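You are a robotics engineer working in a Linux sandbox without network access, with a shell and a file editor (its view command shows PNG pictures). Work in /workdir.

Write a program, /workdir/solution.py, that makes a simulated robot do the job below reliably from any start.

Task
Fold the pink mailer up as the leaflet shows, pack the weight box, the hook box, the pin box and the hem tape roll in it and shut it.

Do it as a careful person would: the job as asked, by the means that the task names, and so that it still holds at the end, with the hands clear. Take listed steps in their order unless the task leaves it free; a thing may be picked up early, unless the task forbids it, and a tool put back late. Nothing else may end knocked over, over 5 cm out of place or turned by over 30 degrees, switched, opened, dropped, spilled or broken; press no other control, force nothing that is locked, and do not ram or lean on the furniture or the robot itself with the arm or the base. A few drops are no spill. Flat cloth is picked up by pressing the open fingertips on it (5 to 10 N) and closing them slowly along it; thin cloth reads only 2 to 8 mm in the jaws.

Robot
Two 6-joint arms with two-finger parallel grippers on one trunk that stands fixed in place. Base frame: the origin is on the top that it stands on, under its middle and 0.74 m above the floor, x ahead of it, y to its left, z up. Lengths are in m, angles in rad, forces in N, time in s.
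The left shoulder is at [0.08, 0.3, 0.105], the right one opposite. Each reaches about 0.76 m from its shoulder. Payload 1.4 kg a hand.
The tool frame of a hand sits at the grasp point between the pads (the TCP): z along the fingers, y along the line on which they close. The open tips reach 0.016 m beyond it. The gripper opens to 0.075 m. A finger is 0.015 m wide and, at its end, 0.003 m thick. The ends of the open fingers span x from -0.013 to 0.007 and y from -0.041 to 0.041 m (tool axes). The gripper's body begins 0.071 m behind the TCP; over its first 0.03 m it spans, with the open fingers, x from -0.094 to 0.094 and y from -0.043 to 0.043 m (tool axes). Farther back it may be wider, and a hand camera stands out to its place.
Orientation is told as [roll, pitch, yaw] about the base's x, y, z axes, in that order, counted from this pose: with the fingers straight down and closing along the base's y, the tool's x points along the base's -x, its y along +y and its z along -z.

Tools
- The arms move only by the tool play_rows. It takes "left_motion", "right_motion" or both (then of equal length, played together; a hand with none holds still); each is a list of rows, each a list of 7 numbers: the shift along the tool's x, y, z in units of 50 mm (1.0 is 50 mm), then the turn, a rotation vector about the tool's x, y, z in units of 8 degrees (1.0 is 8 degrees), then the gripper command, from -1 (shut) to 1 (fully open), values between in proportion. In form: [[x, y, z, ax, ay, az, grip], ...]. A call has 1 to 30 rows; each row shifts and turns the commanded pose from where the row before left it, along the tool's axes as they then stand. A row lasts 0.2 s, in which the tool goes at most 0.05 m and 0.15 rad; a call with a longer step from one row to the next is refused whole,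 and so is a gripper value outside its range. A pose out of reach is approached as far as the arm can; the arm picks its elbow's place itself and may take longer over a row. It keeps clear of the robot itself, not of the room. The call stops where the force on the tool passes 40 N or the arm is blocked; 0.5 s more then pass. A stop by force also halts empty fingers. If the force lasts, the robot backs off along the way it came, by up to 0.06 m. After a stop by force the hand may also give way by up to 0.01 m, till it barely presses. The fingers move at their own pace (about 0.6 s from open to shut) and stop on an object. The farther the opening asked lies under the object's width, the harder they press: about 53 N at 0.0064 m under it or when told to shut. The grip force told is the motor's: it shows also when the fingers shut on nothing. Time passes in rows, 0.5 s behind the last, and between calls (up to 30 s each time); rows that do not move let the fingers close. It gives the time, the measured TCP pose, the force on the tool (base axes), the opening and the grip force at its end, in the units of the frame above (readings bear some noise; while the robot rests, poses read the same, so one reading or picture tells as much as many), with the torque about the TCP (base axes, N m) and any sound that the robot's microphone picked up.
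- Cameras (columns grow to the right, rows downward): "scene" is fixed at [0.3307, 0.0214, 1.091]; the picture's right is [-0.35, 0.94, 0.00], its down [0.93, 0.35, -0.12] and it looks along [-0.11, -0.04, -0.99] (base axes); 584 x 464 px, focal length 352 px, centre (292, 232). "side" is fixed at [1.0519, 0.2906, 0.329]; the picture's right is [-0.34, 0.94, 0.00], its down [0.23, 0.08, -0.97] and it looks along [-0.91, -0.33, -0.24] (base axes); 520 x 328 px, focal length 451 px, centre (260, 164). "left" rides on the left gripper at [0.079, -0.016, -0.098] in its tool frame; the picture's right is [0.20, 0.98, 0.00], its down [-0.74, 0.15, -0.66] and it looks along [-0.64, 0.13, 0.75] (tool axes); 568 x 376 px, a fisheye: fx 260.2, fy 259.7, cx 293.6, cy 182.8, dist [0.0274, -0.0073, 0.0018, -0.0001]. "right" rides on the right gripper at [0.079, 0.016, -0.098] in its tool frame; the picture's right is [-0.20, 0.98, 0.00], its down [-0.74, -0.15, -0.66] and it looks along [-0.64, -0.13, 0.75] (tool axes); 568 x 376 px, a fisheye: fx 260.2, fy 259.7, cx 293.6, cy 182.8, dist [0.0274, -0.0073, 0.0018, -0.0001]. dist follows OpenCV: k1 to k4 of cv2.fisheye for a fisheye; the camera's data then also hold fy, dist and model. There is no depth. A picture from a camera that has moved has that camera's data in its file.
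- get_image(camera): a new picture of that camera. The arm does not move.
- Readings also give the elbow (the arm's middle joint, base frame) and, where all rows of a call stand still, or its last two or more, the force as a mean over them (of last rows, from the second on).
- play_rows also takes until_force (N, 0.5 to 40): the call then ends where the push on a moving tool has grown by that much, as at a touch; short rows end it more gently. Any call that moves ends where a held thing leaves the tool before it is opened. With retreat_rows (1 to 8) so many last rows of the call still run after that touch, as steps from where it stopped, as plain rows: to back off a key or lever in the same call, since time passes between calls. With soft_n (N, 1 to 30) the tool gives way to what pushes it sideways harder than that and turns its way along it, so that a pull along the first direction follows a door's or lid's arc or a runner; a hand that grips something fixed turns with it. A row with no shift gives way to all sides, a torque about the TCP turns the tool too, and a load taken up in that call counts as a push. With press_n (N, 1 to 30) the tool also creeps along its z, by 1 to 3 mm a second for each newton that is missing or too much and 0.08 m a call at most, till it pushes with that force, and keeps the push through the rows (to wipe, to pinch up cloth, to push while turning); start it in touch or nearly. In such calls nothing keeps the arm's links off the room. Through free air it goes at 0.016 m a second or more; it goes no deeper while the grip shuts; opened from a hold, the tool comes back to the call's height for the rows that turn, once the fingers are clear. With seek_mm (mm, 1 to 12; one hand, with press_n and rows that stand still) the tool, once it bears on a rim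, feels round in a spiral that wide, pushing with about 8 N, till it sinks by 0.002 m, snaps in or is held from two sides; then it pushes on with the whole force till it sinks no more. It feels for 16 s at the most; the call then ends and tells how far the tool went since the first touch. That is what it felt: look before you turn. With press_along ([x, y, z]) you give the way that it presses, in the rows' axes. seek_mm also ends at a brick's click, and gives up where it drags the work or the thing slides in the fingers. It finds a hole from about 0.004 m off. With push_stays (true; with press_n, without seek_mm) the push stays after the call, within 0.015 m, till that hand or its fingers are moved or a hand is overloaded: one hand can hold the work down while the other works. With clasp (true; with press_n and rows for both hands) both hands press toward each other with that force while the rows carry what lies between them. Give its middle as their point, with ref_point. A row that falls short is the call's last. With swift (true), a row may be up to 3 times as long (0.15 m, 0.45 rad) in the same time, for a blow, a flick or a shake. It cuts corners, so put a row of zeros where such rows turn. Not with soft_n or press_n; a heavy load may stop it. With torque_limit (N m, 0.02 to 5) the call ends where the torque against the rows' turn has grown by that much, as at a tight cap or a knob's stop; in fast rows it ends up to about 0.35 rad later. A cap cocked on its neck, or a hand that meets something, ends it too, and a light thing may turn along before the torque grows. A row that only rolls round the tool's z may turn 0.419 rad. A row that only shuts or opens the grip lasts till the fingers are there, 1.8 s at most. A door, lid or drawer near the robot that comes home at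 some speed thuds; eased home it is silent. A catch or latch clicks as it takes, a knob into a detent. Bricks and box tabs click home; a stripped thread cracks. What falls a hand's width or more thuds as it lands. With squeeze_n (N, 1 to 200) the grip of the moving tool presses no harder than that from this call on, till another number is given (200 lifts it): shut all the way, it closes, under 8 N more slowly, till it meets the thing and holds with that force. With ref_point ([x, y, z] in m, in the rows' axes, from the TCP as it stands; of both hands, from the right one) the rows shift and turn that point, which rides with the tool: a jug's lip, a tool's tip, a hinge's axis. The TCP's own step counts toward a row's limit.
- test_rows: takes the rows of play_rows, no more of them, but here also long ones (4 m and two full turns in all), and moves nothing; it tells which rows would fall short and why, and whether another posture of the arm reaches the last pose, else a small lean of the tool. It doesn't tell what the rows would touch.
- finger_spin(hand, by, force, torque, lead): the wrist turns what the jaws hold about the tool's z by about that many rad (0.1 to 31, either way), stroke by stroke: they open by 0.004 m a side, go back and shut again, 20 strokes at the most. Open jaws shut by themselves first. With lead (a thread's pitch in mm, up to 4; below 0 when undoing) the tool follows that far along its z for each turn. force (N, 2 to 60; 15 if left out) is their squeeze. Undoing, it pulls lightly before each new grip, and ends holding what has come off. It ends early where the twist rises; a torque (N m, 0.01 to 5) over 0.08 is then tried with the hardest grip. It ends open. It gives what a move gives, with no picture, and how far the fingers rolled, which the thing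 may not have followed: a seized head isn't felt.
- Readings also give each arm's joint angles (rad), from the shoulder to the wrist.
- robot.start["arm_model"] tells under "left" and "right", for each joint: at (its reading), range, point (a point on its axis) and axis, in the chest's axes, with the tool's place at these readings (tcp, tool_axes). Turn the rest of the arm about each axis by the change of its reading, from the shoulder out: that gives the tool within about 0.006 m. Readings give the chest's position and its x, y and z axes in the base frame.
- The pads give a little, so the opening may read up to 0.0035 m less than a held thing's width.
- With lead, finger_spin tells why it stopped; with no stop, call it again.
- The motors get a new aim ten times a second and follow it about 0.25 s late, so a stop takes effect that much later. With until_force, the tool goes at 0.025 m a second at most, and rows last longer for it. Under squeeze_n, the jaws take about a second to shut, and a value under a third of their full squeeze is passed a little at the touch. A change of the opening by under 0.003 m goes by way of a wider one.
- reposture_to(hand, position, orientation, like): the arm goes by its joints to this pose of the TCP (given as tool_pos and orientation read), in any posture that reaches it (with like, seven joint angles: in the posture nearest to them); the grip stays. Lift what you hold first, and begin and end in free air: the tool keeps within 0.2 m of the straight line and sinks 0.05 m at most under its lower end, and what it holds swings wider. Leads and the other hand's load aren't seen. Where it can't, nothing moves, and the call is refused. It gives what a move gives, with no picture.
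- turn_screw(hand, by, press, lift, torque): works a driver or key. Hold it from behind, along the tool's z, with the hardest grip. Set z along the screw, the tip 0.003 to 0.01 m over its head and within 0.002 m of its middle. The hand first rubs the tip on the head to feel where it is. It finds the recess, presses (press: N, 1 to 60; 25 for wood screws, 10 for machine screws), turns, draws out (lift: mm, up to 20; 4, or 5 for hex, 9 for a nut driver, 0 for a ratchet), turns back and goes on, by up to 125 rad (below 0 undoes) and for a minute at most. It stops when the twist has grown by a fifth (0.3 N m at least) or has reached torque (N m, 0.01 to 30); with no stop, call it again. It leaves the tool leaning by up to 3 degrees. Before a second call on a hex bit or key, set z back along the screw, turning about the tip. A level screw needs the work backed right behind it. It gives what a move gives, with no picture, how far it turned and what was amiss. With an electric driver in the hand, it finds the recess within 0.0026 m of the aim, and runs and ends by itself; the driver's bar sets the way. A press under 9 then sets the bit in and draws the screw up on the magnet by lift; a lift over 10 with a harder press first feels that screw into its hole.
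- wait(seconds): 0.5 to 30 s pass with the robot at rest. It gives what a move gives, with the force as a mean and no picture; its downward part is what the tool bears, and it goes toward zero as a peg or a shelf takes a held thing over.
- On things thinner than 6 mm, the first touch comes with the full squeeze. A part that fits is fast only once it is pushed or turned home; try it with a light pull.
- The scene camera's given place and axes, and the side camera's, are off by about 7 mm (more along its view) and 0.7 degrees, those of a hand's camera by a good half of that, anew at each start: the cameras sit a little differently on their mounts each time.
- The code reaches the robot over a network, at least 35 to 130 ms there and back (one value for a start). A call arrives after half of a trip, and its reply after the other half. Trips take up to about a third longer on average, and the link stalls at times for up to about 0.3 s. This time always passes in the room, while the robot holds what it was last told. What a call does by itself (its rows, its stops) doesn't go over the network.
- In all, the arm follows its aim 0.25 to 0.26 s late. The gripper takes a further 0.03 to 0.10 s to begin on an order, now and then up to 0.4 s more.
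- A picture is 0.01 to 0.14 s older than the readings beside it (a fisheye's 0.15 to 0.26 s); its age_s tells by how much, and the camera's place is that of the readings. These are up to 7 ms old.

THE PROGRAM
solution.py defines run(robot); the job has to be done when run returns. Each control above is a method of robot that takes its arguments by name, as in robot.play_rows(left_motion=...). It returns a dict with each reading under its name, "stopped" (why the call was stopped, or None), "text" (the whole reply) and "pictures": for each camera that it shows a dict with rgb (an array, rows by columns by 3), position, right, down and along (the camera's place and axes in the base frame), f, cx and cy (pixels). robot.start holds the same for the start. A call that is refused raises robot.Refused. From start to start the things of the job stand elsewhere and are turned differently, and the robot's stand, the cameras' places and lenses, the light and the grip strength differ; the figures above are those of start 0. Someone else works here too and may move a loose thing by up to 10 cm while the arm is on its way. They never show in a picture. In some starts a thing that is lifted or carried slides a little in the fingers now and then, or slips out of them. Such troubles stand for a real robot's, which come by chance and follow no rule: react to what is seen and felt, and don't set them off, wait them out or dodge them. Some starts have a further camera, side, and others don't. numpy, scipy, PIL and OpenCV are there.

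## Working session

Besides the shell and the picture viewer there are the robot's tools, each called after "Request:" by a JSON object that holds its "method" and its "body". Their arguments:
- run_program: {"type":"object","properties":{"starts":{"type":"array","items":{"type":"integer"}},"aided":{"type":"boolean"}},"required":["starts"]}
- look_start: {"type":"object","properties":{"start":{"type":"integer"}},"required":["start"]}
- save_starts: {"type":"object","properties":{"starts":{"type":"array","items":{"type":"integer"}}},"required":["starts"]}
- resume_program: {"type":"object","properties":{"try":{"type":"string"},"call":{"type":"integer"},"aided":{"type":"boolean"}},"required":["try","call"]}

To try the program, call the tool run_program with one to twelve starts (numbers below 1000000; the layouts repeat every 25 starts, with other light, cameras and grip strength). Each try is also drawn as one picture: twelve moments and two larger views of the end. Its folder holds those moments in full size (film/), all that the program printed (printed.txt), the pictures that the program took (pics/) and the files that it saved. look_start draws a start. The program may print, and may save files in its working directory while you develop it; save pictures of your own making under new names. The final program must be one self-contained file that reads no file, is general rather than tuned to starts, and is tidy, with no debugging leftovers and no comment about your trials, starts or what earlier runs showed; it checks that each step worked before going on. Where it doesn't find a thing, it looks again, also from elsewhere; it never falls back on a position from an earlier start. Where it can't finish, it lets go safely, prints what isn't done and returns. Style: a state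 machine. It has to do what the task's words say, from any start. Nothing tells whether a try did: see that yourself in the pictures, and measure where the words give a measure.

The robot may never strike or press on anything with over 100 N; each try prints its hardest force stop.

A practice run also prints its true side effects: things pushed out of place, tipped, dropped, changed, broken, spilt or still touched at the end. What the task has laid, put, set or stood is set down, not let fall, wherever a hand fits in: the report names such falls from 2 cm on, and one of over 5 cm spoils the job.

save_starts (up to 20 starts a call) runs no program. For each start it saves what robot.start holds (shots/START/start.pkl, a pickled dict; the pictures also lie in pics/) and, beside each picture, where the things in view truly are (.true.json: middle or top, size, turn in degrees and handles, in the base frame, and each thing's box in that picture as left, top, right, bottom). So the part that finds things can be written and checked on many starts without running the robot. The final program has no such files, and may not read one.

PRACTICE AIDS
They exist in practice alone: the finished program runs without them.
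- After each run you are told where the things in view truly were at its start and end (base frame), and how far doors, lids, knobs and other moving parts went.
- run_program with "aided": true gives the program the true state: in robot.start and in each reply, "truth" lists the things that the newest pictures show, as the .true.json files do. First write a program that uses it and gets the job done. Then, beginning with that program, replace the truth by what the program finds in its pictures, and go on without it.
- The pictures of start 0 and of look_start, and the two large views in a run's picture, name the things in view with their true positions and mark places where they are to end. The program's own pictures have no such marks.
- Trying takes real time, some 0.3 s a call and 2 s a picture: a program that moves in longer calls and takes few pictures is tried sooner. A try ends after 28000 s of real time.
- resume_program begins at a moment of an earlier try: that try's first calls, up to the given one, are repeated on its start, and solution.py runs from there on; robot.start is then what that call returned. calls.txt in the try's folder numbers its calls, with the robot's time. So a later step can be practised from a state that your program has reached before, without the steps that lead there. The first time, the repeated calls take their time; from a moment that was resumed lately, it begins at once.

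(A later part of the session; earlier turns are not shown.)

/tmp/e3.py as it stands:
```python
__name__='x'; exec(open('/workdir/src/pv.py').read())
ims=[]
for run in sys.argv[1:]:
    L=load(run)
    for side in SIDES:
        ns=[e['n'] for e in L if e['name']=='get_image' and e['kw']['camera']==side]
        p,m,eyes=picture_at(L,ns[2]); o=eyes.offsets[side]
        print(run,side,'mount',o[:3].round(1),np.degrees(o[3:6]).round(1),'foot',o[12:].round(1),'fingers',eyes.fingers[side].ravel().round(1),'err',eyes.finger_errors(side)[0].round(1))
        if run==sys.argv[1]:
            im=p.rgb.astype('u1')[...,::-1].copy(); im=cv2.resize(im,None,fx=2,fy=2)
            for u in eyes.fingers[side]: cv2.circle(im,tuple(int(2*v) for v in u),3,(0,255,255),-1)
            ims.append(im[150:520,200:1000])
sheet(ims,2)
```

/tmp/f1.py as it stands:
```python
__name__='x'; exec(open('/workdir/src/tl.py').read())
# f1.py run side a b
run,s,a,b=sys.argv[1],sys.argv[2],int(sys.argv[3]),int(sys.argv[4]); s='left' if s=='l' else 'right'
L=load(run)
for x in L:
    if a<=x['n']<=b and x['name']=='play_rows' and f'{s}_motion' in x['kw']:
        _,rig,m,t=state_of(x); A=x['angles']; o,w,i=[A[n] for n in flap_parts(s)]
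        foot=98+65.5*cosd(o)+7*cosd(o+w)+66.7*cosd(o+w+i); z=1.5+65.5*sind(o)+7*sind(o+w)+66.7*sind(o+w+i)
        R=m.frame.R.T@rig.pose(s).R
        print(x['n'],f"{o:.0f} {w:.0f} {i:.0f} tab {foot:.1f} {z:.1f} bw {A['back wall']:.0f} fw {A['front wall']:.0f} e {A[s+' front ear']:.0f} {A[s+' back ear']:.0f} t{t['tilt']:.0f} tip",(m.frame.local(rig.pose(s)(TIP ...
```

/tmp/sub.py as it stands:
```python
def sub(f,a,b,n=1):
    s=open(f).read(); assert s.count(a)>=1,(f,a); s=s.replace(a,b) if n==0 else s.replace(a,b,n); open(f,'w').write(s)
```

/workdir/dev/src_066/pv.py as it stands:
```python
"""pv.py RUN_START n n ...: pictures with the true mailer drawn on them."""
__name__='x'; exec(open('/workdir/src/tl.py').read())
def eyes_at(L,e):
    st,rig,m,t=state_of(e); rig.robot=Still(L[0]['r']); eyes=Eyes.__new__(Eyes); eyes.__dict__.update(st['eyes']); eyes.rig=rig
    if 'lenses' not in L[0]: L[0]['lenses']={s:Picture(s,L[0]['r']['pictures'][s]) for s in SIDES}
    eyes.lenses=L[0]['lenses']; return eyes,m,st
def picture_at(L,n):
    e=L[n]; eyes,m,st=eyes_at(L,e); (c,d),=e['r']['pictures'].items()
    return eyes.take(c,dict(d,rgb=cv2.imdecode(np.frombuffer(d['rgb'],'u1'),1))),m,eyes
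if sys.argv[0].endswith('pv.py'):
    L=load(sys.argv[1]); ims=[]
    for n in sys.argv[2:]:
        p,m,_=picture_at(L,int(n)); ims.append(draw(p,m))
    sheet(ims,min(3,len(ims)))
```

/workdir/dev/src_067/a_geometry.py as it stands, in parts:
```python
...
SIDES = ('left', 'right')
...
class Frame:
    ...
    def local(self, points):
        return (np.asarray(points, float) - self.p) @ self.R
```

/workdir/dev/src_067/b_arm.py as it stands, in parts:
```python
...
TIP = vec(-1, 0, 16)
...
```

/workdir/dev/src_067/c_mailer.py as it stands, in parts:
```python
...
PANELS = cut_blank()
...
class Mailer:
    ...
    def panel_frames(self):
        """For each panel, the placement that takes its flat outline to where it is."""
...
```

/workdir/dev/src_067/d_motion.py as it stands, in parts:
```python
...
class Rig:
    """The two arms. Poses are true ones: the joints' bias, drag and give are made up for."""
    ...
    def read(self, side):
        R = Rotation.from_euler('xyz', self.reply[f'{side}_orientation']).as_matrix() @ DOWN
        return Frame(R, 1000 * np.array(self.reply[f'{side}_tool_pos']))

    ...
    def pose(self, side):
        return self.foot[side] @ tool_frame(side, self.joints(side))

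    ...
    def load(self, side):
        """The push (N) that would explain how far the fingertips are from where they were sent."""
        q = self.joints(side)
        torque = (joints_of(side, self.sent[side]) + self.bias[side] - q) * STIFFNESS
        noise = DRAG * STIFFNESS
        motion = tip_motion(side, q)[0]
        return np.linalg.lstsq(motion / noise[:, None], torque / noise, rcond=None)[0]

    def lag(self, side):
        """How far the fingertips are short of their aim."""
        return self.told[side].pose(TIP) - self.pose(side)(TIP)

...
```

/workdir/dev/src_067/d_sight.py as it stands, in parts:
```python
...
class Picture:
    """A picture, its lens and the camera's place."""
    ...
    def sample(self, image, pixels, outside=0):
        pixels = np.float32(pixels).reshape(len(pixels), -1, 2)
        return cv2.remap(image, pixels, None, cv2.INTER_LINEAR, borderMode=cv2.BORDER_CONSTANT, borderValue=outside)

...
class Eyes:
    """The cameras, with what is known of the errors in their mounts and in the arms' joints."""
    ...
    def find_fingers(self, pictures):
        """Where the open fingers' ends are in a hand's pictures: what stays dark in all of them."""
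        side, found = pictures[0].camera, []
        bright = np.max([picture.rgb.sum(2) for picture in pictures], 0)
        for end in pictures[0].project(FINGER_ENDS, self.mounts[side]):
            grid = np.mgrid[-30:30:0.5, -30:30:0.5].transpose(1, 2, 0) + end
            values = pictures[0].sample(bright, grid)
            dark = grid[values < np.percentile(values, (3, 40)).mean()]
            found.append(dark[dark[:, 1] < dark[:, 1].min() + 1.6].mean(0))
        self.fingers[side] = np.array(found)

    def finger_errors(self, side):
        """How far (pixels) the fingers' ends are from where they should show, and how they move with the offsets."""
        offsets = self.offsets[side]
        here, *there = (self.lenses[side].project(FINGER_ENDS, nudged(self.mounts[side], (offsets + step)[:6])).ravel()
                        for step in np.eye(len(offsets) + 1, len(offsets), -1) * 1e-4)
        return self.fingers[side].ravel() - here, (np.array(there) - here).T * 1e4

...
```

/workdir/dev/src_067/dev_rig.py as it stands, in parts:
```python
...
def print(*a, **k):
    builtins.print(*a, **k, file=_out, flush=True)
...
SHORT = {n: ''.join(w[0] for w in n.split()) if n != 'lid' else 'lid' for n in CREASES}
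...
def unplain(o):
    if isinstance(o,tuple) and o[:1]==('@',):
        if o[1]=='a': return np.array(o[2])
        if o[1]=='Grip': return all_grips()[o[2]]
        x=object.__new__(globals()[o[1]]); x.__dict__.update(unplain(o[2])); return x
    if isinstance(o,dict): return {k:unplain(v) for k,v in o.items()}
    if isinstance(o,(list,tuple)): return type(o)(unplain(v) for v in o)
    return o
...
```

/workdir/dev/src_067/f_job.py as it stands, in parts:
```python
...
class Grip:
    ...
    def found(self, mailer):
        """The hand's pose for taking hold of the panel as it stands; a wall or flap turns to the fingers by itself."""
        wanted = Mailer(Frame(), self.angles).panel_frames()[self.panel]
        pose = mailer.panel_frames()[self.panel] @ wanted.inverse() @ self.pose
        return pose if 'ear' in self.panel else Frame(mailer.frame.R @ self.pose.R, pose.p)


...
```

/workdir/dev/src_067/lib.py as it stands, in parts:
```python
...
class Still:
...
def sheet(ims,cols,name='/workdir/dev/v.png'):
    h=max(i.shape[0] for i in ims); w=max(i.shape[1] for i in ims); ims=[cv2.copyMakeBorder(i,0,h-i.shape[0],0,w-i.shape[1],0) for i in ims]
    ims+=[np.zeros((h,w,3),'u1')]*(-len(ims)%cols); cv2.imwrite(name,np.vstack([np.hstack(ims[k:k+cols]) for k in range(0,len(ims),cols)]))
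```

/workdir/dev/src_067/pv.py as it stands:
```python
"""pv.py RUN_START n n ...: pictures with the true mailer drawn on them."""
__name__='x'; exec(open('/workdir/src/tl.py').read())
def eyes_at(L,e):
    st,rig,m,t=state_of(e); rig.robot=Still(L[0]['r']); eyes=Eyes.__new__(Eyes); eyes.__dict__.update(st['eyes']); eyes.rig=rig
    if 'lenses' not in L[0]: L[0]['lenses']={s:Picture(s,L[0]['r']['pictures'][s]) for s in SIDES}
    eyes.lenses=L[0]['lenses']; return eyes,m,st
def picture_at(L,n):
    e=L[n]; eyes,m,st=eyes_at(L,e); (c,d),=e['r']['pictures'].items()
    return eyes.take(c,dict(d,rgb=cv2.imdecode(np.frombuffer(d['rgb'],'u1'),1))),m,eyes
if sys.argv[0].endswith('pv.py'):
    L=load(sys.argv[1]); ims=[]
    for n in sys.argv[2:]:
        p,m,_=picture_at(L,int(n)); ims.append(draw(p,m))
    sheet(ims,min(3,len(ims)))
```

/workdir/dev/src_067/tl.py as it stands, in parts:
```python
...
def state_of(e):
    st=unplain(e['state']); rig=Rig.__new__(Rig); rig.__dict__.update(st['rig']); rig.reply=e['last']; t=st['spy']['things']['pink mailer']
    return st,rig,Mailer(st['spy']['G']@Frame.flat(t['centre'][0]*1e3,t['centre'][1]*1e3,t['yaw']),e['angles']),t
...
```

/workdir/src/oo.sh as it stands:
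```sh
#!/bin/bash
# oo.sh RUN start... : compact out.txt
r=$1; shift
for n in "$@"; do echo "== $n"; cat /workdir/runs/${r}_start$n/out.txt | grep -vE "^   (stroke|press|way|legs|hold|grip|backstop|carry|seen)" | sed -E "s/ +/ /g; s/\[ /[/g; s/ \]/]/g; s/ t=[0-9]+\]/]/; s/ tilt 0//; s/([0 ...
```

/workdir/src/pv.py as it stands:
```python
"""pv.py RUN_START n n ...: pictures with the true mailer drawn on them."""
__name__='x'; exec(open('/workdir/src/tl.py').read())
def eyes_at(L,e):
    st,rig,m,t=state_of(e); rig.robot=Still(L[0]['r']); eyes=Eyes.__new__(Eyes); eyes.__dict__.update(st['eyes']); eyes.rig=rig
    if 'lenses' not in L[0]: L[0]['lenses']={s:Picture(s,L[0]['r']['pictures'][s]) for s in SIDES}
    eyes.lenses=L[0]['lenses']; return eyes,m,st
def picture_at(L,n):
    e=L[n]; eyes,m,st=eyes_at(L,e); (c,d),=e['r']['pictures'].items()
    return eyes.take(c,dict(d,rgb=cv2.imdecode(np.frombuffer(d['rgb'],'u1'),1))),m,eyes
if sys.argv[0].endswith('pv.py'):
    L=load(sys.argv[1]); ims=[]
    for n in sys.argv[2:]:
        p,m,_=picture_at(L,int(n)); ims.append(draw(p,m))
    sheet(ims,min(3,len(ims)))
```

View /workdir/dev/v.png

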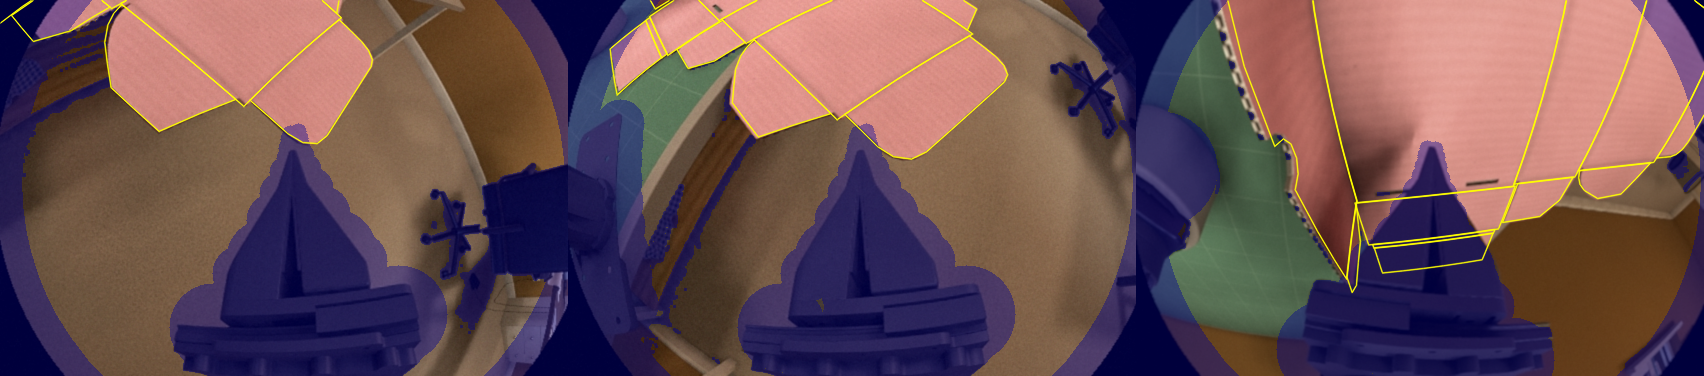

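```bash
cd /workdir/src; export OMP_NUM_THREADS=1; sed -i 's/p,m,eyes=picture_at(L,ns\[2\]); o=/p,m,_=picture_at(L,ns[2]); eyes=picture_at(L,ns[8])[2]; o=/' /tmp/e3.py
python3 /tmp/e3.py 067_25 067_29 067_36 067_33 067_31 067_26 067_34 067_47
```

```text
067_25 left mount [-0.3 -0.   0.3] [ 0.2 -0.2 -0. ] foot [-1.7 -4.5  1.4] fingers [219.6 135.1 365.6 160.8] err [ 0.5  0.1 -0.3  0. ]
067_25 right mount [ -6.6  -1.8 -10.2] [ 0.1  0.5 -0.1] foot [ 2.7  2.3 -4.1] fingers [229.6 133.2 349.9 118.2] err [  3.6 -11.  -16.6  -1.4]
067_29 left mount [-0.5  1.6  0.8] [-0.2  0.4  0.1] foot [-2.4  3.7 -0.2] fingers [217.4 140.4 363.8 164.2] err [ 0.2  1.  -0.8  0.1]
067_29 right mount [-2.5 -3.2  4.3] [ 0.4 -0.  -0. ] foot [ 1.5 -3.3  1.7] fingers [222.7 161.5 377.5 136.7] err [-2.  -0.3  1.6 -0.3]
067_36 left mount [ 2.7 -4.4 -7.7] [0.3 0.2 0.2] foot [ 0.4 -2.5 -1.1] fingers [233.2 139.6 369.5 163.3] err [-0.   0.  -0.5 -0.1]
067_36 right mount [-7.1  1.4 -1.9] [-0.2 -0.4 -0.1] foot [-0.1  1.9  0.4] fingers [214.4 151.6 361.8 124.7] err [ 0.1  0.2  0.2 -0.1]
067_33 left mount [ 6.6  5.1 -8.3] [ 0.1 -0.2 -0.1] foot [1.3 0.3 0.9] fingers [214.3 135.9 350.4 159.5] err [ 0.5  0.1 -1.   0.2]
067_33 right mount [-3.7 -0.5 -4. ] [-0.2  0.2  0.1] foot [-0.9 -0.3 -1.3] fingers [222.1 154.4 366.1 128.1] err [-0.   0.3  0.4 -0.4]
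067_31 left mount [ 2.7  0.3 -2.1] [ 0.4 -0.4  0.1] foot [-1.2 -0.4  0.1] fingers [221.9 137.1 365.3 162. ] err [0.2 0.5 0.  0. ]
067_31 right mount [-1.4  0.3 -1.9] [-0.1  0.1 -0.2] foot [ 1.6  0.8 -1. ] fingers [221.7 158.6 365.6 134.9] err [-0.1 -0.5  0.2  0.4]
067_26 left mount [-1.   0.8  4. ] [ 0.1 -0.3  0.2] foot [-2.1 -0.2  0.3] fingers [217.8 139.1 368.4 163.8] err [-0.4  0.6 -0.3 -0. ]
067_26 right mount [-6.  -0.6  1.6] [-0.7 -0.3  0.2] foot [ 0.5 -0.  -0.4] fingers [216.3 156.7 366.4 127.9] err [ 0.   0.7  0.2 -0.2]
067_34 left mount [-8.1  4.  10. ] [ 0.2 -0.3  0.1] foot [1.1 1.2 1.2] fingers [208.3 130.  371.4 157.6] err [-0.8  0.2  0.4  0. ]
067_34 right mount [-4.2  0.9  2. ] [-0.1 -0.6  0. ] foot [ 0.3 -0.2 -0.6] fingers [216.4 156.7 364.9 130.9] err [-0.1 -0.2 -0.   0.5]
067_47 left mount [ 2.3  0.8 -6.7] [ 0.1  0.3 -0.2] foot [-0.9 -2.1 -4.2] fingers [219.4 137.  358.  161.4] err [ 0.6 -0.   0.1 -0.2]
067_47 right mount [-5.  -3.6  2.1] [ 0.2 -0.6  0.1] foot [ 1.1  2.3 -0.2] fingers [224.5 153.9 375.5 126.7] err [ 0.2  0.6  0.4 -0.6]
```

View /workdir/dev/v.png

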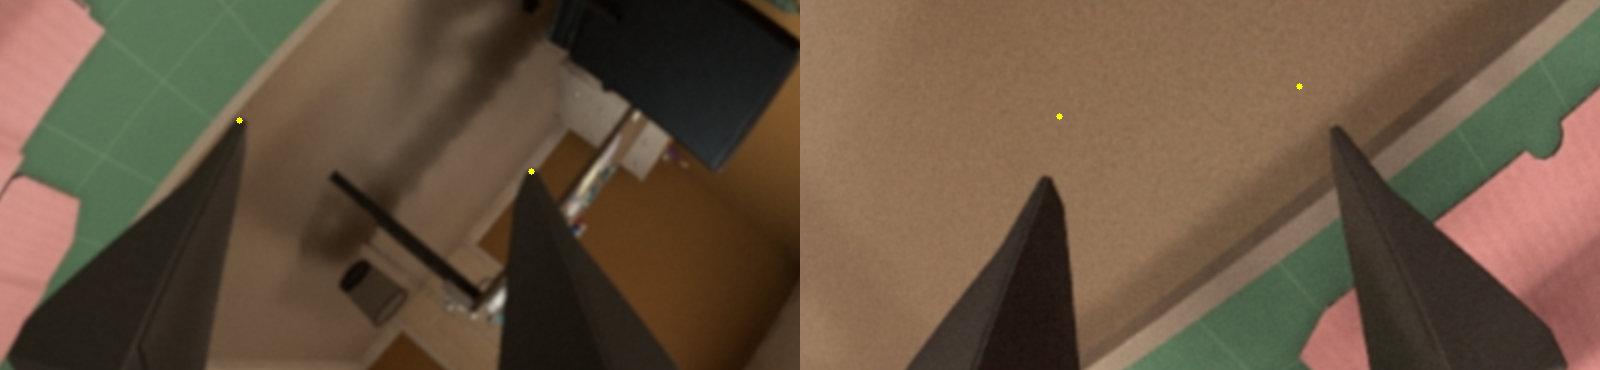

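```bash
cd /workdir/src; export OMP_NUM_THREADS=1; cat > /tmp/e4.py <<'E'
__name__='x'; exec(open('/workdir/src/pv.py').read())
D={}
for f in sorted(glob.glob('/workdir/runs/06[5-7]_start*/log.pkl')):
    L=pickle.load(open(f,'rb'))
    if L[0]['n']: continue
    for side in SIDES:
        es=[e for e in L if e['name']=='get_image' and e['kw']['camera']==side][:6]
        if len(es)==6: D[f.split('/')[3],side]=([dict(e['r']['pictures'][side]) for e in es],L[0]['r'])
pickle.dump(D,open('/tmp/fing.pkl','wb')); print(list(D))
ims=[]
for (run,side),(ps,_) in D.items():
    if run in('067_start25','067_start34') and side=='right':
        a=[cv2.imdecode(np.frombuffer(p['rgb'],'u1'),1)[90:210,180:420,::-1] for p in ps]
        ims+=a+[np.max(a,0),np.median(a,0).astype('u1')]
sheet(ims,8)
E
python3 /tmp/e4.py
```

```text
[('065_start11', 'left'), ('065_start11', 'right'), ('066_start0', 'left'), ('066_start0', 'right'), ('066_start11', 'left'), ('066_start11', 'right'), ('066_start4', 'left'), ('066_start4', 'right'), ('066_start6', 'left'), ('066_start6', 'right'), ('066_start8', 'left'), ('066_start8', 'right'), ('067_start25', 'left'), ('067_start25', 'right'), ('067_start26', 'left'), ('067_start26', 'right'), ('067_start29', 'left'), ('067_start29', 'right'), ('067_start31', 'left'), ('067_start31', 'right'), ('067_start33', 'left'), ('067_start33', 'right'), ('067_start34', 'left'), ('067_start34', 'right'), ('067_start36', 'left'), ('067_start36', 'right'), ('067_start47', 'left'), ('067_start47', 'right')]
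```

View /workdir/dev/v.png

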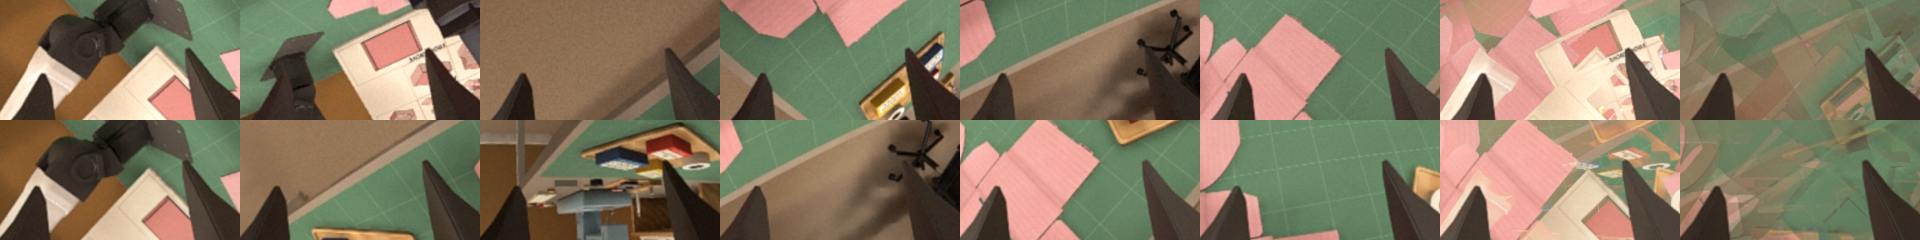

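```bash
cd /workdir/src; export OMP_NUM_THREADS=1; cat /tmp/sub.py; python3 - <<'E'
exec(open('/tmp/sub.py').read())
sub('d_sight.py','''            grid = np.mgrid[-30:30:0.5, -30:30:0.5].transpose(1, 2, 0) + end
            values = pictures[0].sample(bright, grid)
            dark = grid[values < np.percentile(values, (3, 40)).mean()]
            found.append(dark[dark[:, 1] < dark[:, 1].min() + 1.6].mean(0))''','''            grid = np.mgrid[-35:35:0.5, -30:50:0.5].transpose(1, 2, 0) + end
            values = pictures[0].sample(bright, grid)
            finger, behind = np.percentile(values[:, -8:], 8), np.percentile(values, 55)
            patches = cv2.connectedComponents(np.uint8(values < 0.6 * finger + 0.4 * behind))[1]
            dark = grid[patches == 1 + np.bincount(patches[:, -8:].ravel())[1:].argmax()]
            found.append(dark[dark[:, 1] < dark[:, 1].min() + 1.6].mean(0))''')
E
cat > /tmp/e5.py <<'E'
__name__='x'; exec(open('/workdir/src/pv.py').read())
D=pickle.load(open('/tmp/fing.pkl','rb')); ims=[]
for (run,side),(ps,start) in D.items():
    rig=Rig(Still(start)); eyes=Eyes(rig)
    P=[Picture(side,dict(p,rgb=cv2.imdecode(np.frombuffer(p['rgb'],'u1'),1))) for p in ps]; eyes.find_fingers(P)
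    im=np.max([p.rgb for p in P],0).astype('u1')[...,::-1].copy()
    for u in eyes.fingers[side]:
        c=cv2.resize(cv2.getRectSubPix(im,(25,25),tuple(map(float,u))),None,fx=4,fy=4,interpolation=cv2.INTER_CUBIC); cv2.circle(c,(50,50),2,(0,255,255),-1); ims.append(c)
    print(run,side,eyes.fingers[side].ravel().round(1),eyes.finger_errors(side)[0].round())
sheet(ims,14)
E
python3 /tmp/e5.py | tail -16
```

```text
def sub(f,a,b,n=1):
    s=open(f).read(); assert s.count(a)>=1,(f,a); s=s.replace(a,b) if n==0 else s.replace(a,b,n); open(f,'w').write(s)
067_start25 left [219.7 135.5 365.5 161. ] [ 1. -1.  1. -0.]
067_start25 right [222.5 164.5 368.2 139.1] [-0.  2.  1.  1.]
067_start26 left [217.6 139.2 368.4 164.2] [-3.  2.  2.  2.]
067_start26 right [216.4 156.7 366.4 128.3] [ -6.  -6.  -1. -10.]
067_start29 left [217.5 140.4 363.6 164.2] [-4.  2. -4.  1.]
067_start29 right [229.7 162.  377.4 137.2] [ 8. -1. 11. -1.]
067_start31 left [221.9 137.6 365.4 162. ] [ 2.  1. -1.  0.]
067_start31 right [221.8 159.  365.5 134.9] [-1. -4. -2. -3.]
067_start33 left [214.3 136.  350.4 159.6] [ -5.   0. -16.  -2.]
067_start33 right [222.1 154.4 366.  128.1] [ -0.  -8.  -1. -10.]
067_start34 left [208.4 130.5 371.4 158. ] [-12.  -6.   5.  -3.]
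067_start34 right [216.4 156.8 365.  130.9] [-6. -6. -2. -7.]
067_start36 left [233.1 140.  369.6 163.8] [12. -1.  3. -2.]
067_start36 right [214.4 151.9 361.9 124.8] [ -7. -13.  -5. -15.]
067_start47 left [219.2 137.1 358.1 161.5] [ 2. -2. -5. -3.]
067_start47 right [224.4 153.9 375.6 127. ] [  2.  -8.   8. -10.]
```

View /workdir/dev/v.png

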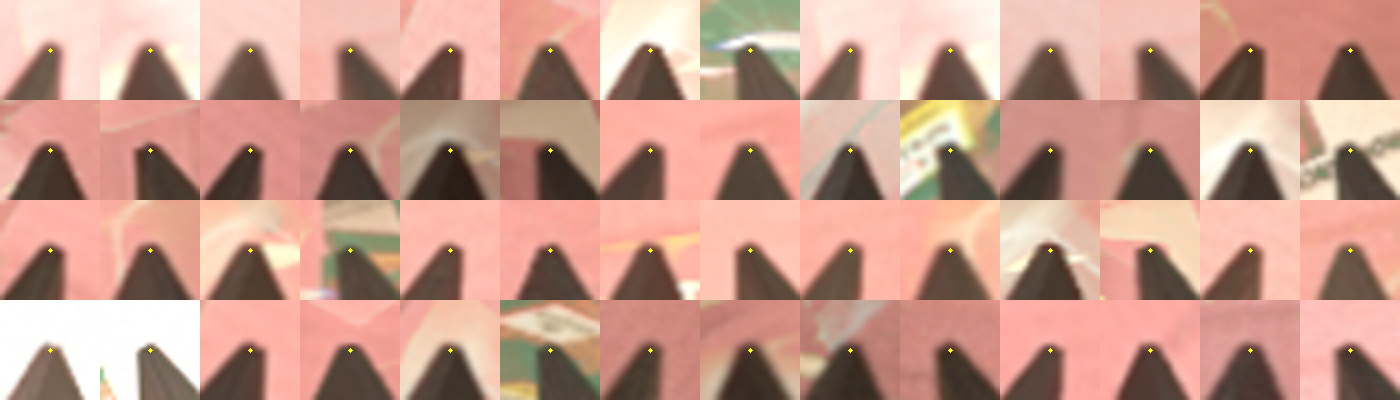

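```bash
cd /workdir/src; export OMP_NUM_THREADS=1; W=900 ./oo.sh 067 47; python3 tl.py 067_47 236 275 bw,low,lwt,row,rfe,rbe lr | cut -c1-170; cat > /tmp/e6.py <<'E'
__name__='x'; exec(open('/workdir/src/tl.py').read())
for run in sys.argv[1:]:
    L=load(run); last=None
    for e in L[1:]:
        st=unplain(e['state']['spy']); t=st['things'].get('notions order tray')
        if not t: continue
        c=np.r_[np.array(t['centre'][:2])*1e3,t['yaw']]
        if last is None or np.abs(c-last).max()>4:
            m=st['things']['pink mailer']; print(run,e['n'],'@',st['number'],'tray',c.round(),'mailer',(np.array(m['centre'][:2])*1e3).round(),m['yaw']); last=c
E
python3 /tmp/e6.py 067_34 067_26 067_25 067_36
```

```text
== 47

survey the table @0 | gauge [-0 -5] -0 edges 31 0.89 [-1,-1,1,-1,0,-2] [-1,1,0,1,1,-3] | spot 42 hook box scene [-5 -0] 0.82 [518 136 5] | spot 42 hem tape roll scene [-4 0] 0.96 [495 211 5]
front wall @42 | [88] [298,-32] 45 fw=90 lfe=-26 rfe=-26
back wall @88 | st 61 [175 -75] 245 [30,21] | [97] [298,-33] 45 fw=102 | [107] [213,-71] -172 fw=90 | [116] [213,-72] -173 fw=86 | [120] {rfe: 16} [179,-75] -115 rfe=-42 | [140] [167,-57] -102 bw=64 rlw=6
right front ear @140 | st 25 [280 5] 275 [14,0] | [162] [279,12] -84 tilt 1 rfe=89
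right back ear @162 | st 30 [276 6] 275 [30,0] | [172] [279,13] -84 tilt 1 bw=50 rbe=74
left front ear @172 | st 17 [277 8] 275 [17,0] | [194] [280,13] -84 lfe=87
left back ear @194 | st 39 [279 8] 275 [39,0] | [203] [280,13] -85 lbe=84
roll in the left wall @203 | st 35 [250 -45] 240 [21,1] | [215] [256,-37] -118 lid=-47 | [223] [261,-39] -121 bw=88 | ! 240 None [heard: click,click] | [244] OFF [11 11] -2 [261,-20] -116 tilt 7 lbe=90 low=90 lwt=86 liw=94 rbe=84
roll in the right wall @244 | st 34 [270 -10] 300 [24,0] | [248] OFF [-8 16] -0 [254,-37] -118 tilt 4 rbe=74 | [252] OFF [-18 34] -0 [252,-43] -107 tilt 45 | [295] OFF [-3 4] -0 {riw: 16,rfe: 19} [271,1] -59 bw=84 rfe=71 riw=4
roll in the right wall @295 | st 22 [271 0] 300 [22,0] | [299] {riw: 17,} [272,1] -59 rwt=93 | [328] OFF [-3 5] -0 {rfe: 21} [273,0] -59 fw=91 |LEFT [roll in the right wall] | [328] END [273,0] -59 fw=91 bw=84 lid=-50 lfe=90 lbe=90 low=90 lwt=84 liw=96 rfe=68 rbe=72 rwt=93 riw=6 rlw=4 | [(weig,[-255,366,14],0),(hook,[-308,453,15],0),(pin ,[-322,326,14],0),(hem ,[-375,413,15],0)]

236 248 -49 -118  bw=87 low=90 lwt=71 rfe=89 rbe=83 row=0 | l -94 22 6 (6 4 7) F 0 0 0 g9 | r 97 25 29 (-3 1 -1) F 0 0 -1 g2  
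237 248 -49 -118  bw=87? low=90 lwt=71 rfe=89 rbe=83 row=0 | l -97 23 6 (3 -1 0) F 0 1 -2 g9 | r 97 25 29 (-3 2 -1) F 0 0 -1 g2  
238 248 -49 -118  bw=87? low=90 lwt=71 rfe=89 rbe=83 row=0 | l -97 23 6 (3 -1 0) F 0 1 -2 g9 | r 97 25 29 (-3 2 -1) F 0 0 -1 g2  
239 248 -48 -118  bw=87? low=90 lwt=75 rfe=89 rbe=82 row=0 | l -97 24 6 (4 -1 0) F 0 1 -2 g24 | r 97 25 30 (-2 2 -2) F 0 0 -2 g2  
240 249 -44 -118  bw=87? low=90 lwt=86 rfe=89 rbe=82 row=0 | l -97 1 33 (9 22 32) F -1 -1 -2 g9 | r 98 24 30 (1 3 -2) F 0 0 -1 g2 click, click 
241 260 -26 -117 t7 bw=87? low=90 lwt=86 rfe=89 rbe=84 row=2 | l -91 0 66 (21 12 27) F 4 -2 14 g9 | r 100 25 39 (20 -1 -11) F 1 1 -5 g2  
245 253 -43 -119 t4 bw=87? low=90 lwt=86 rfe=89 rbe=74 row=-3 | l -92 2 79 (8 9 8) F 1 -1 5 g9 | r 111 -1 71 (-2 1 -1) F 0 0 3 g40  
249 255 -45 -119 t4 bw=86 low=90 lwt=86 rfe=89? rbe=74? row=-3? | l -89 -6 83 (7 7 7) F 1 -1 5 g9 | r 166 192 189 (-3 1 -1) F -2 1 -4 g40  
250 251 -49 -108 t45 bw=85 low=90 lwt=85 rfe=89? rbe=74? row=-3? | l -109 12 81 (0 1 -1) F 0 0 0 g40 | r 195 159 189 (-3 2 -1) F -2 1 -4 g40  
253 229 -17 -120  bw=85 low=90 lwt=85 rfe=89? rbe=74? row=-3? | l -96 20 32 (-1 0 1) F 0 0 -2 g9 | r 174 230 189 (-3 1 -1) F -2 1 -4 g40  
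254 244 -30 -109  bw=85 low=90 lwt=85 rfe=89? rbe=74? row=-3? | l -97 20 32 (-2 0 0) F 0 0 1 g9 | r 207 174 189 (-2 2 -1) F -2 1 -4 g40  
258 244 -30 -109  bw=85 low=90 lwt=85 rfe=89? rbe=74? row=-3? | l -95 19 32 (-2 1 0) F 0 0 1 g9 | r 207 174 189 (-2 2 -1) F -2 1 -4 g40  
259 271 -7 -59  bw=85 low=90 lwt=85 rfe=88 rbe=74? row=-3? | l -96 18 31 (1 0 2) F 0 -1 -2 g9 | r 272 -82 189 (0 3 0) F 0 2 -4 g40  
263 271 -7 -59  bw=85 low=90 lwt=85 rfe=88 rbe=74? row=-3? | l -95 19 30 (1 0 3) F 0 -1 -8 g9 | r 269 -81 193 (0 3 0) F 0 2 -4 g40  
264 271 -7 -59  bw=85 low=90 lwt=85 rfe=88? rbe=74? row=-3? | l -95 19 30 (2 0 2) F 0 -1 -8 g9 | r 255 7 78 (-1 3 0) F 0 1 1 g0  
267 270 -5 -59 t9 bw=85 low=90 lwt=85 rfe=88? rbe=74? row=-3? | l -99 19 29 (2 -1 3) F 0 0 -5 g9 | r 257 8 79 (-1 2 -1) F 0 1 0 g0  
268 270 -5 -59 t9 bw=85 low=90 lwt=85 rfe=88? rbe=74? row=-3? | l -100 19 29 (2 0 3) F 0 0 -4 g9 | r 260 7 27 (-1 2 0) F 0 1 0 g0  
269 270 -5 -59 t9 bw=85 low=90 lwt=85 rfe=88? rbe=74? row=0 | l -100 19 29 (2 0 3) F 0 0 -4 g9 | r 220 8 25 (-1 1 -2) F -2 0 -2 g0  
270 270 -5 -59  bw=85 low=90 lwt=85 rfe=88? rbe=74? row=10 | l -95 18 30 (4 0 2) F 0 0 -4 g9 | r 219 8 25 (-1 1 -1) F -2 1 -1 g0  
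271 269 -4 -59  bw=84 low=90 lwt=86 rfe=88? rbe=69 row=21 | l -95 19 30 (5 0 2) F 0 0 -4 g9 | r 189 9 74 (-3 2 3) F -3 0 0 g0  
272 269 -3 -59  bw=84? low=90 lwt=85 rfe=88 rbe=69 row=20 | l -95 18 30 (6 0 2) F 0 0 -4 g9 | r 147 9 90 (-3 1 2) F -3 2 -1 g20  
273 269 -3 -59  bw=84? low=90 lwt=85 rfe=88 rbe=69 row=3 | l -95 18 30 (6 0 2) F 0 0 -4 g9 | r 133 10 69 (-3 1 0) F -4 2 -3 g58  
274 269 -3 -59  bw=84? low=90 lwt=85 rfe=90 rbe=90 row=6 | l -95 18 30 (6 0 2) F 0 0 -4 g9 | r 103 11 60 (-3 1 1) F -4 2 -2 g61  
275 269 -3 -59  bw=84? low=90 lwt=86 rfe=94 rbe=94 row=7 | l -95 18 30 (6 0 3) F 0 0 -7 g9 | r 81 13 54 (-4 0 1) F -2 0 -2 g59  
067_34 1 @ 0 tray [365. 154. 109.] mailer [  92. -106.] 45.0
067_34 77 @ 1 tray [371. 160. 112.] mailer [ 183. -142.] 45.0
067_34 146 @ 3 tray [355. 290. 102.] mailer [241. -24.] -133.0
067_34 157 @ 3 tray [351. 296.  99.] mailer [238. -16.] -69.0
067_26 1 @ 0 tray [368. 313.  60.] mailer [127. -71.] 45.0
067_26 168 @ 5 tray [342. 352.  42.] mailer [229. -90.] -79.0
067_25 1 @ 0 tray [402. 228. -46.] mailer [  92. -106.] 45.0
067_25 166 @ 2 tray [455. 265. -34.] mailer [279. -28.] -158.0
067_36 1 @ 0 tray [121. 525.  92.] mailer [140.  90.] 90.0
```

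```bash
cd /workdir/src; export OMP_NUM_THREADS=1; cat > /tmp/e7.py <<'E'
__name__='x'; exec(open('/workdir/src/tl.py').read())
L=load(sys.argv[1])
for n in map(int,sys.argv[2:]):
    e=L[n]; print(n,{k:v for k,v in e['kw'].items() if 'motion' not in k},{k:v for k,v in e['r'].items() if 'left' in k and ('force' in k or 'gap' in k) or k in('t','stopped','heard') or 'allow' in k})
    for k,v in e['kw'].items():
        if 'motion' in k: print(k,[(round(np.linalg.norm(r[:3])*50),round((r[6]+1)*37.5)) for r in v])
E
python3 /tmp/e7.py 067_47 236 237 238 239 240 241; python3 /tmp/e7.py 067_36 250 251
```

```text
236 {} {'stopped': None, 't': 375.3, 'left_wrist_force': [1.3, -1.1, 0.0], 'left_mean force': [0.71, -0.13, 0.41], 'left_finger_gap': 0.009, 'left_gripper_force': 30.1, "left joints allow a turn about the tool's z of": [2.443, -1.92]}
left_motion [(14, 28), (0, 23), (0, 18), (0, 14), (0, 10), (0, 6), (0, 6), (0, 6)]
237 {'squeeze_n': 6} {'stopped': None, 't': 377.7, 'left_wrist_force': [-0.4, -1.7, 2.4], 'left_finger_gap': 0.009, 'left_gripper_force': 29.0, "left joints allow a turn about the tool's z of": [2.443, -1.745]}
left_motion [(3, 4), (3, 2), (2, 0), (0, 0), (20, 0), (0, 0), (20, 0), (20, 0), (20, 0)]
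238 {'squeeze_n': 3} {'stopped': None, 't': 379.7, 'left_wrist_force': [0.2, -1.0, 2.7], 'left_finger_gap': 0.009, 'left_gripper_force': 28.8, "left joints allow a turn about the tool's z of": [2.443, -1.745]}
left_motion [(0, 0), (0, 0), (20, 0), (0, 0), (20, 0), (20, 0), (20, 0)]
239 {'squeeze_n': 200} {'stopped': None, 't': 381.2, 'left_wrist_force': [-0.3, -0.5, 0.1], 'left_mean force': [-0.05, -0.15, 0.97], 'left_finger_gap': 0.0238, 'left_gripper_force': 0.0, "left joints allow a turn about the tool's z of": [2.443, -1.745]}
left_motion [(0, 14), (0, 24), (0, 24)]
240 {} {'stopped': None, 't': 387.3, 'left_wrist_force': [1.2, -1.9, 0.5], 'left_mean force': [0.07, -0.3, 9.91], 'left_finger_gap': 0.009, 'left_gripper_force': 41.3, "left joints allow a turn about the tool's z of": [2.443, -1.745], 'heard': 'click, click'}
left_motion [(21, 24), (10, 24), (10, 24), (10, 24), (10, 24), (10, 24), (10, 24), (10, 24), (0, 5), (0, 5), (0, 5), (10, 5), (6, 5), (6, 5), (5, 5), (14, 5), (14, 5), (11, 5), (11, 5), (0, 5), (0, 5)]
241 {} {'stopped': None, 't': 389.1, 'left_wrist_force': [0.8, 0.6, -8.5], 'left_finger_gap': 0.009, 'left_gripper_force': 42.0, "left joints allow a turn about the tool's z of": [2.443, -1.745]}
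left_motion [(11, 5), (11, 5), (12, 5), (12, 5), (25, 5), (15, 5)]
250 {'squeeze_n': 200} {'stopped': None, 't': 400.3, 'left_wrist_force': [0.7, -1.1, -0.3], 'left_mean force': [0.82, -0.66, -0.26], 'left_finger_gap': 0.0237, 'left_gripper_force': 0.1, "left joints allow a turn about the tool's z of": [0.873, -1.745]}
left_motion [(0, 14), (0, 24), (0, 24)]
251 {} {'stopped': None, 't': 405.7, 'left_wrist_force': [0.3, 0.5, 17.0], 'left_mean force': [-0.24, 0.51, 16.83], 'left_finger_gap': 0.0057, 'left_gripper_force': 0.1, "left joints allow a turn about the tool's z of": [0.873, -1.745], 'heard': 'click, click'}
left_motion [(14, 24), (9, 24), (9, 24), (9, 24), (9, 24), (9, 24), (9, 24), (9, 24), (0, 5), (0, 5), (0, 5), (11, 5), (6, 5), (5, 5), (4, 5), (13, 5), (13, 5), (11, 5), (11, 5), (0, 5), (0, 5)]
```

```bash
cd /workdir/src; export OMP_NUM_THREADS=1; python3 /tmp/f1.py 067_29 l 218 262 | cut -c1-110 | tail -28; echo; python3 /tmp/f1.py 067_31 l 205 240 | cut -c1-110 | tail -22; for n in 29 31 33; do grep END ../runs/067_start$n/out.txt; done
```

```text
222 0 -0 -0 tab 237.2 1.5 bw 89 fw 85 e 87 79 t10 tip [222  10  19] g0.0/0 F [0 0 0] 58>28 c-69 
223 6 4 3 tab 234.9 25.5 bw 82 fw 85 e 87 79 t12 tip [219  11  20] g0.0/0 F [-1  0  0] 58>28 c-70 
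224 29 9 8 tab 207.1 85.4 bw 79 fw 85 e 87 79 t9 tip [189  23  72] g0.0/0 F [-1 -1  0] 58>24 c-73 
225 60 5 4 tab 155.7 127.6 bw 78 fw 85 e 87 81 t8 tip [148  38  86] g19.8/20 F [-1  0  0] 58>20 c-77 
226 72 4 3 tab 132.9 136.0 bw 77 fw 85 e 87 84 t7 tip [138  63  66] g57.4/58 F [-1  0 -2] 58>14 c-83 
227 91 5 2 tab 87.5 140.0 bw 77 fw 85 e 95 92 t2 tip [115  57  57] g61.4/61 F [-4  0 -3] 60>14 c-82 
228 92 69 5 tab 23.6 84.7 bw 85 fw 85 e 95 126 t0 tip [115  54  59] g58.7/59 F [ -9   4 -10] 46>45 c-80 
229 92 89 -0 tab 21.8 65.8 bw 85 fw 85 e 95 121 t1 tip [110  55  66] g45.9/47 F [ -6   6 -16] 39>68 c-95 
230 92 83 11 tab 22.4 60.7 bw 85 fw 85 e 95 117 t1 tip [93 70 66] g40.6/40 F [ -3   6 -17] 44>70 c-96 
231 91 84 11 tab 23.8 61.6 bw 85 fw 85 e 95 114 t2 tip [91 73 61] g38.0/38 F [ -4   6 -18] 46>74 c-93 
232 89 82 10 tab 25.4 67.4 bw 82 fw 85 e 95 109 t0 tip [92 72 66] g16.2/6 F [ -3   5 -14] 47>78 c-88 
233 89 82 9 tab 25.1 68.6 bw 82 fw 85 e 95 110 t0 tip [93 74 68] g16.5/0 F [ 0 -2  2] 48>79 c-86 
234 89 82 8 tab 25.1 69.0 bw 82 fw 85 e 95 110 t0 tip [92 73 69] g16.5/0 F [ 0 -1  1] 48>79 c-86 
235 88 77 5 tab 28.0 80.9 bw 82 fw 85 e 95 92 t0 tip [92 74 71] g24.8/24 F [-1  0  0] 49>80 c-86 
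236 76 85 11 tab 41.3 76.9 bw 81 fw 85 e 95 87 t0 tip [99 70 64] g6.6/5 F [ -3   4 -16] 46>82 c-87 
237 75 86 8 tab 42.6 79.2 bw 81 fw 85 e 95 86 t2 tip [96 72 74] g7.3/5 F [ 0 -6  7] 47>78 c-91 
238 86 80 10 tab 28.9 72.1 bw 80 fw 85 e 95 102 t0 tip [98 75 65] g37.0/38 F [ -6  10 -18] 45>79 c-94 
239 79 77 20 tab 37.5 72.6 bw 80 fw 85 e 95 88 t0 tip [95 73 66] g9.6/6 F [ -5   8 -17] 46>80 c-90 
240 76 80 12 tab 41.5 81.3 bw 80 fw 85 e 95 87 t0 tip [96 75 70] g2.3/0 F [-1  0  0] 46>82 c-89 
241 77 79 12 tab 41.4 81.5 bw 80 fw 85 e 95 87 t0 tip [98 76 70] g2.3/0 F [-1  0  1] 46>82 c-89 
242 87 65 10 tab 31.6 90.4 bw 80 fw 85 e 95 89 t0 tip [94 77 73] g24.4/24 F [-1  0  0] 47>81 c-88 
243 70 69 11 tab 56.6 100.4 bw 80 fw 85 e 95 85 t0 tip [90 79 74] g5.0/5 F [ -2   4 -17] 47>80 c-91 
244 69 62 10 tab 65.6 110.0 bw 80 fw 85 e 95 84 t1 tip [92 82 85] g5.0/5 F [ 1 -3  2] 46>73 c-98 
245 70 60 10 tab 65.2 112.0 bw 80 fw 85 e 95 85 t1 tip [97 87 88] g37.3/38 F [ 2 -4  0] 41>57 c-113 
250 70 59 10 tab 66.0 112.7 bw 81 fw 85 e 95 85 t0 tip [200 122 110] g58.4/58 F [2 0 2] 58>-1 c-100 
253 70 59 10 tab 66.0 112.7 bw 81 fw 85 e 95 85 t0 tip [200 114 110] g74.9/75 F [ 2 -1  2] 58>0 c-99 
254 70 59 10 tab 66.0 112.7 bw 81 fw 85 e 95 85 t0 tip [241 116 136] g74.9/75 F [ 3 -1  2] 58>-1 c-99 
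260 70 59 10 tab 66.0 112.7 bw 73 fw 85 e 87 85 t0 tip [379  67 185] g74.9/75 F [ 2 -2  4] 40>40 c-164 

205 0 -0 -0 tab 237.2 1.7 bw 89 fw 85 e 82 80 t9 tip [222   9  19] g0.0/0 F [-1  1 -1] 58>28 c-69 
206 6 4 3 tab 235.0 24.9 bw 79 fw 85 e 82 80 t9 tip [219  11  20] g0.0/0 F [-1  1 -1] 58>28 c-70 
207 27 10 9 tab 208.2 83.8 bw 78 fw 85 e 82 80 t7 tip [189  20  71] g0.0/0 F [-2  1 -1] 58>25 c-72 
208 60 7 6 tab 153.9 128.1 bw 77 fw 85 e 84 80 t7 tip [147  30  89] g20.1/20 F [-2  1 -1] 58>22 c-75 
209 71 4 3 tab 134.6 135.5 bw 77 fw 85 e 86 83 t5 tip [137  54  67] g58.1/58 F [-3  0 -3] 59>17 c-81 
210 90 5 3 tab 87.8 140.1 bw 77 fw 85 e 92 91 t1 tip [110  47  58] g60.8/61 F [-4  1 -3] 60>16 c-80 
211 91 73 7 tab 24.8 80.0 bw 77 fw 85 e 92 96 t0 tip [102  49  62] g58.9/59 F [-7  4 -9] 47>44 c-79 
212 90 92 48 tab 48.4 15.2 bw 88 fw 85 e 90 90 t0 tip [84 44 37] g47.1/47 F [ 2 -1 -2] 36>64 c-95 
213 89 97 60 tab 65.5 5.1 bw 86 fw 85 e 90 90 t0 tip [85 40 17] g40.7/40 F [ 1  0 -3] 34>71 c-97 
214 89 98 64 tab 69.7 3.3 bw 86 fw 85 e 90 90 t0 tip [85 39  9] g37.6/38 F [ 0  2 -5] 34>72 c-98 
215 90 71 104 tab 85.3 3.0 bw 86 fw 85 e 90 90 t0 tip [89 42 11] g16.3/6 F [ 0  2 -2] 35>75 c-96 
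216 90 71 104 tab 85.5 3.0 bw 86 fw 85 e 90 90 t0 tip [91 41 11] g16.7/0 F [ 0  0 -2] 34>76 c-94 
217 90 71 104 tab 85.4 3.0 bw 86 fw 85 e 90 90 t0 tip [91 42 11] g16.7/0 F [ 0  0 -2] 34>76 c-94 
218 89 74 96 tab 79.3 3.7 bw 86 fw 85 e 90 90 t0 tip [89 42 11] g23.9/24 F [ 0  0 -1] 35>75 c-94 
219 56 50 68 tab 66.8 69.7 bw 86 fw 85 e 91 93 t0 tip [85 45 73] g5.7/5 F [ -1   3 -17] 35>72 c-96 
220 50 52 61 tab 75.2 78.6 bw 86 fw 85 e 84 83 t0 tip [94 29 86] g5.7/5 F [ 1 -2  5] 34>74 c-96 
221 52 55 63 tab 70.4 71.5 bw 86 fw 85 e 84 85 t1 tip [83 47 78] g37.2/38 F [ -2   6 -15] 50>86 c-81 
222 50 55 63 tab 73.6 72.5 bw 86 fw 85 e 84 85 t1 tip [82 46 77] g61.2/61 F [ 0  2 -2] 49>86 c-81 
223 49 53 61 tab 75.3 77.2 bw 86 fw 85 e 84 85 t1 tip [ 85   1 106] g61.2/61 F [0 2 0] 48>86 c-82 
229 49 52 60 tab 76.2 79.2 bw 76 fw 86 e 84 81 t0 tip [ 353 -118  191] g61.2/61 F [0 1 4] 38>61 c-142 
  [264 t=457] END [207, -81] -100.0 tilt 0 fw=85 bw=73 lid=-28 lfe=87 lbe=85 low=70 lwt=59 liw=10 llw=-3 rfe=95 rbe=79
  [268 t=471] END [275, -87] -129.0 tilt 1 fw=91 bw=90 lid=-25 lfe=88 lbe=85 low=38 lwt=18 liw=73 rfe=92 rbe=75
  [337 t=548] END [235, -105] -135.0 tilt 1 fw=83 bw=73 lid=-43 lfe=69 lbe=88 low=17 lwt=48 liw=60 rfe=89 rbe=78
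```

```bash
cd /workdir/src; export OMP_NUM_THREADS=1; cat > /tmp/e8.py <<'E'
__name__='x'; exec(open('/workdir/src/tl.py').read())
names={3:'right front ear',4:'right back ear',5:'left front ear',6:'left back ear'}
for run in sys.argv[1:]:
    L=load(run); out=[]
    for k,e in enumerate(L):
        if e['name']=='wait' and e['state']['spy']['number'] in names:
            ear=names[e['state']['spy']['number']]; w=PANELS[ear].parent; s=ear.split()[0]
            st,rig,m,t=state_of(e); tip=m.panel_frames()[w].local(rig.pose(s)(TIP))
            out.append(f"{SHORT[ear]} {e['angles'][ear]:.0f}>{L[k+1]['angles'][ear]:.0f} w {L[k-2]['angles'][w]:.0f}>{e['angles'][w]:.0f}>{L[k+1]['angles'][w]:.0f} lag{np.linalg.norm(rig.lag(s)):.0f} z{tip[2]:.0f}")
    print(run,' | '.join(out))
E
python3 /tmp/e8.py 067_29 067_36 067_33 067_31 067_26 067_34 067_47
```

```text
067_29 rfe 170>96 w 86>86>86 lag7 z16 | rbe 142>79 w 70>64>64 lag6 z28 | lfe -37>-37 w 86>85>85 lag15 z12 | lfe 155>87 w 85>85>85 lag9 z17 | lbe 142>79 w 64>58>57 lag6 z23
067_36 rfe 168>95 w 85>84>84 lag7 z14 | rbe 143>80 w 71>64>64 lag8 z25 | lfe 153>86 w 85>85>85 lag6 z19 | lbe 138>77 w 64>61>60 lag8 z25
067_33 rfe 160>90 w 86>86>86 lag9 z14 | rbe 142>79 w 63>51>51 lag7 z26 | lfe 155>87 w 86>86>86 lag9 z16 | lbe 156>88 w 52>52>51 lag11 z16
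067_31 rfe 165>93 w 86>86>86 lag6 z15 | rbe 145>81 w 69>64>64 lag8 z27 | lfe 147>82 w 86>86>86 lag7 z20 | lbe 144>80 w 64>62>61 lag6 z20
067_26 rfe 159>90 w 86>86>86 lag11 z16 | rbe 142>79 w 69>59>59 lag5 z31 | lfe 157>88 w 86>86>86 lag10 z12 | lbe 149>83 w 61>60>58 lag6 z20
067_34 rfe 165>92 w 86>85>85 lag9 z13 | rbe 144>80 w 64>60>60 lag7 z28 | lfe 153>86 w 86>85>85 lag5 z17 | lbe 144>81 w 61>55>53 lag5 z25
067_47 rfe 160>89 w 85>86>86 lag8 z17 | rbe 134>74 w 57>50>50 lag8 z30 | lfe 156>87 w 85>85>85 lag8 z19 | lbe 150>84 w 50>48>48 lag6 z24
```

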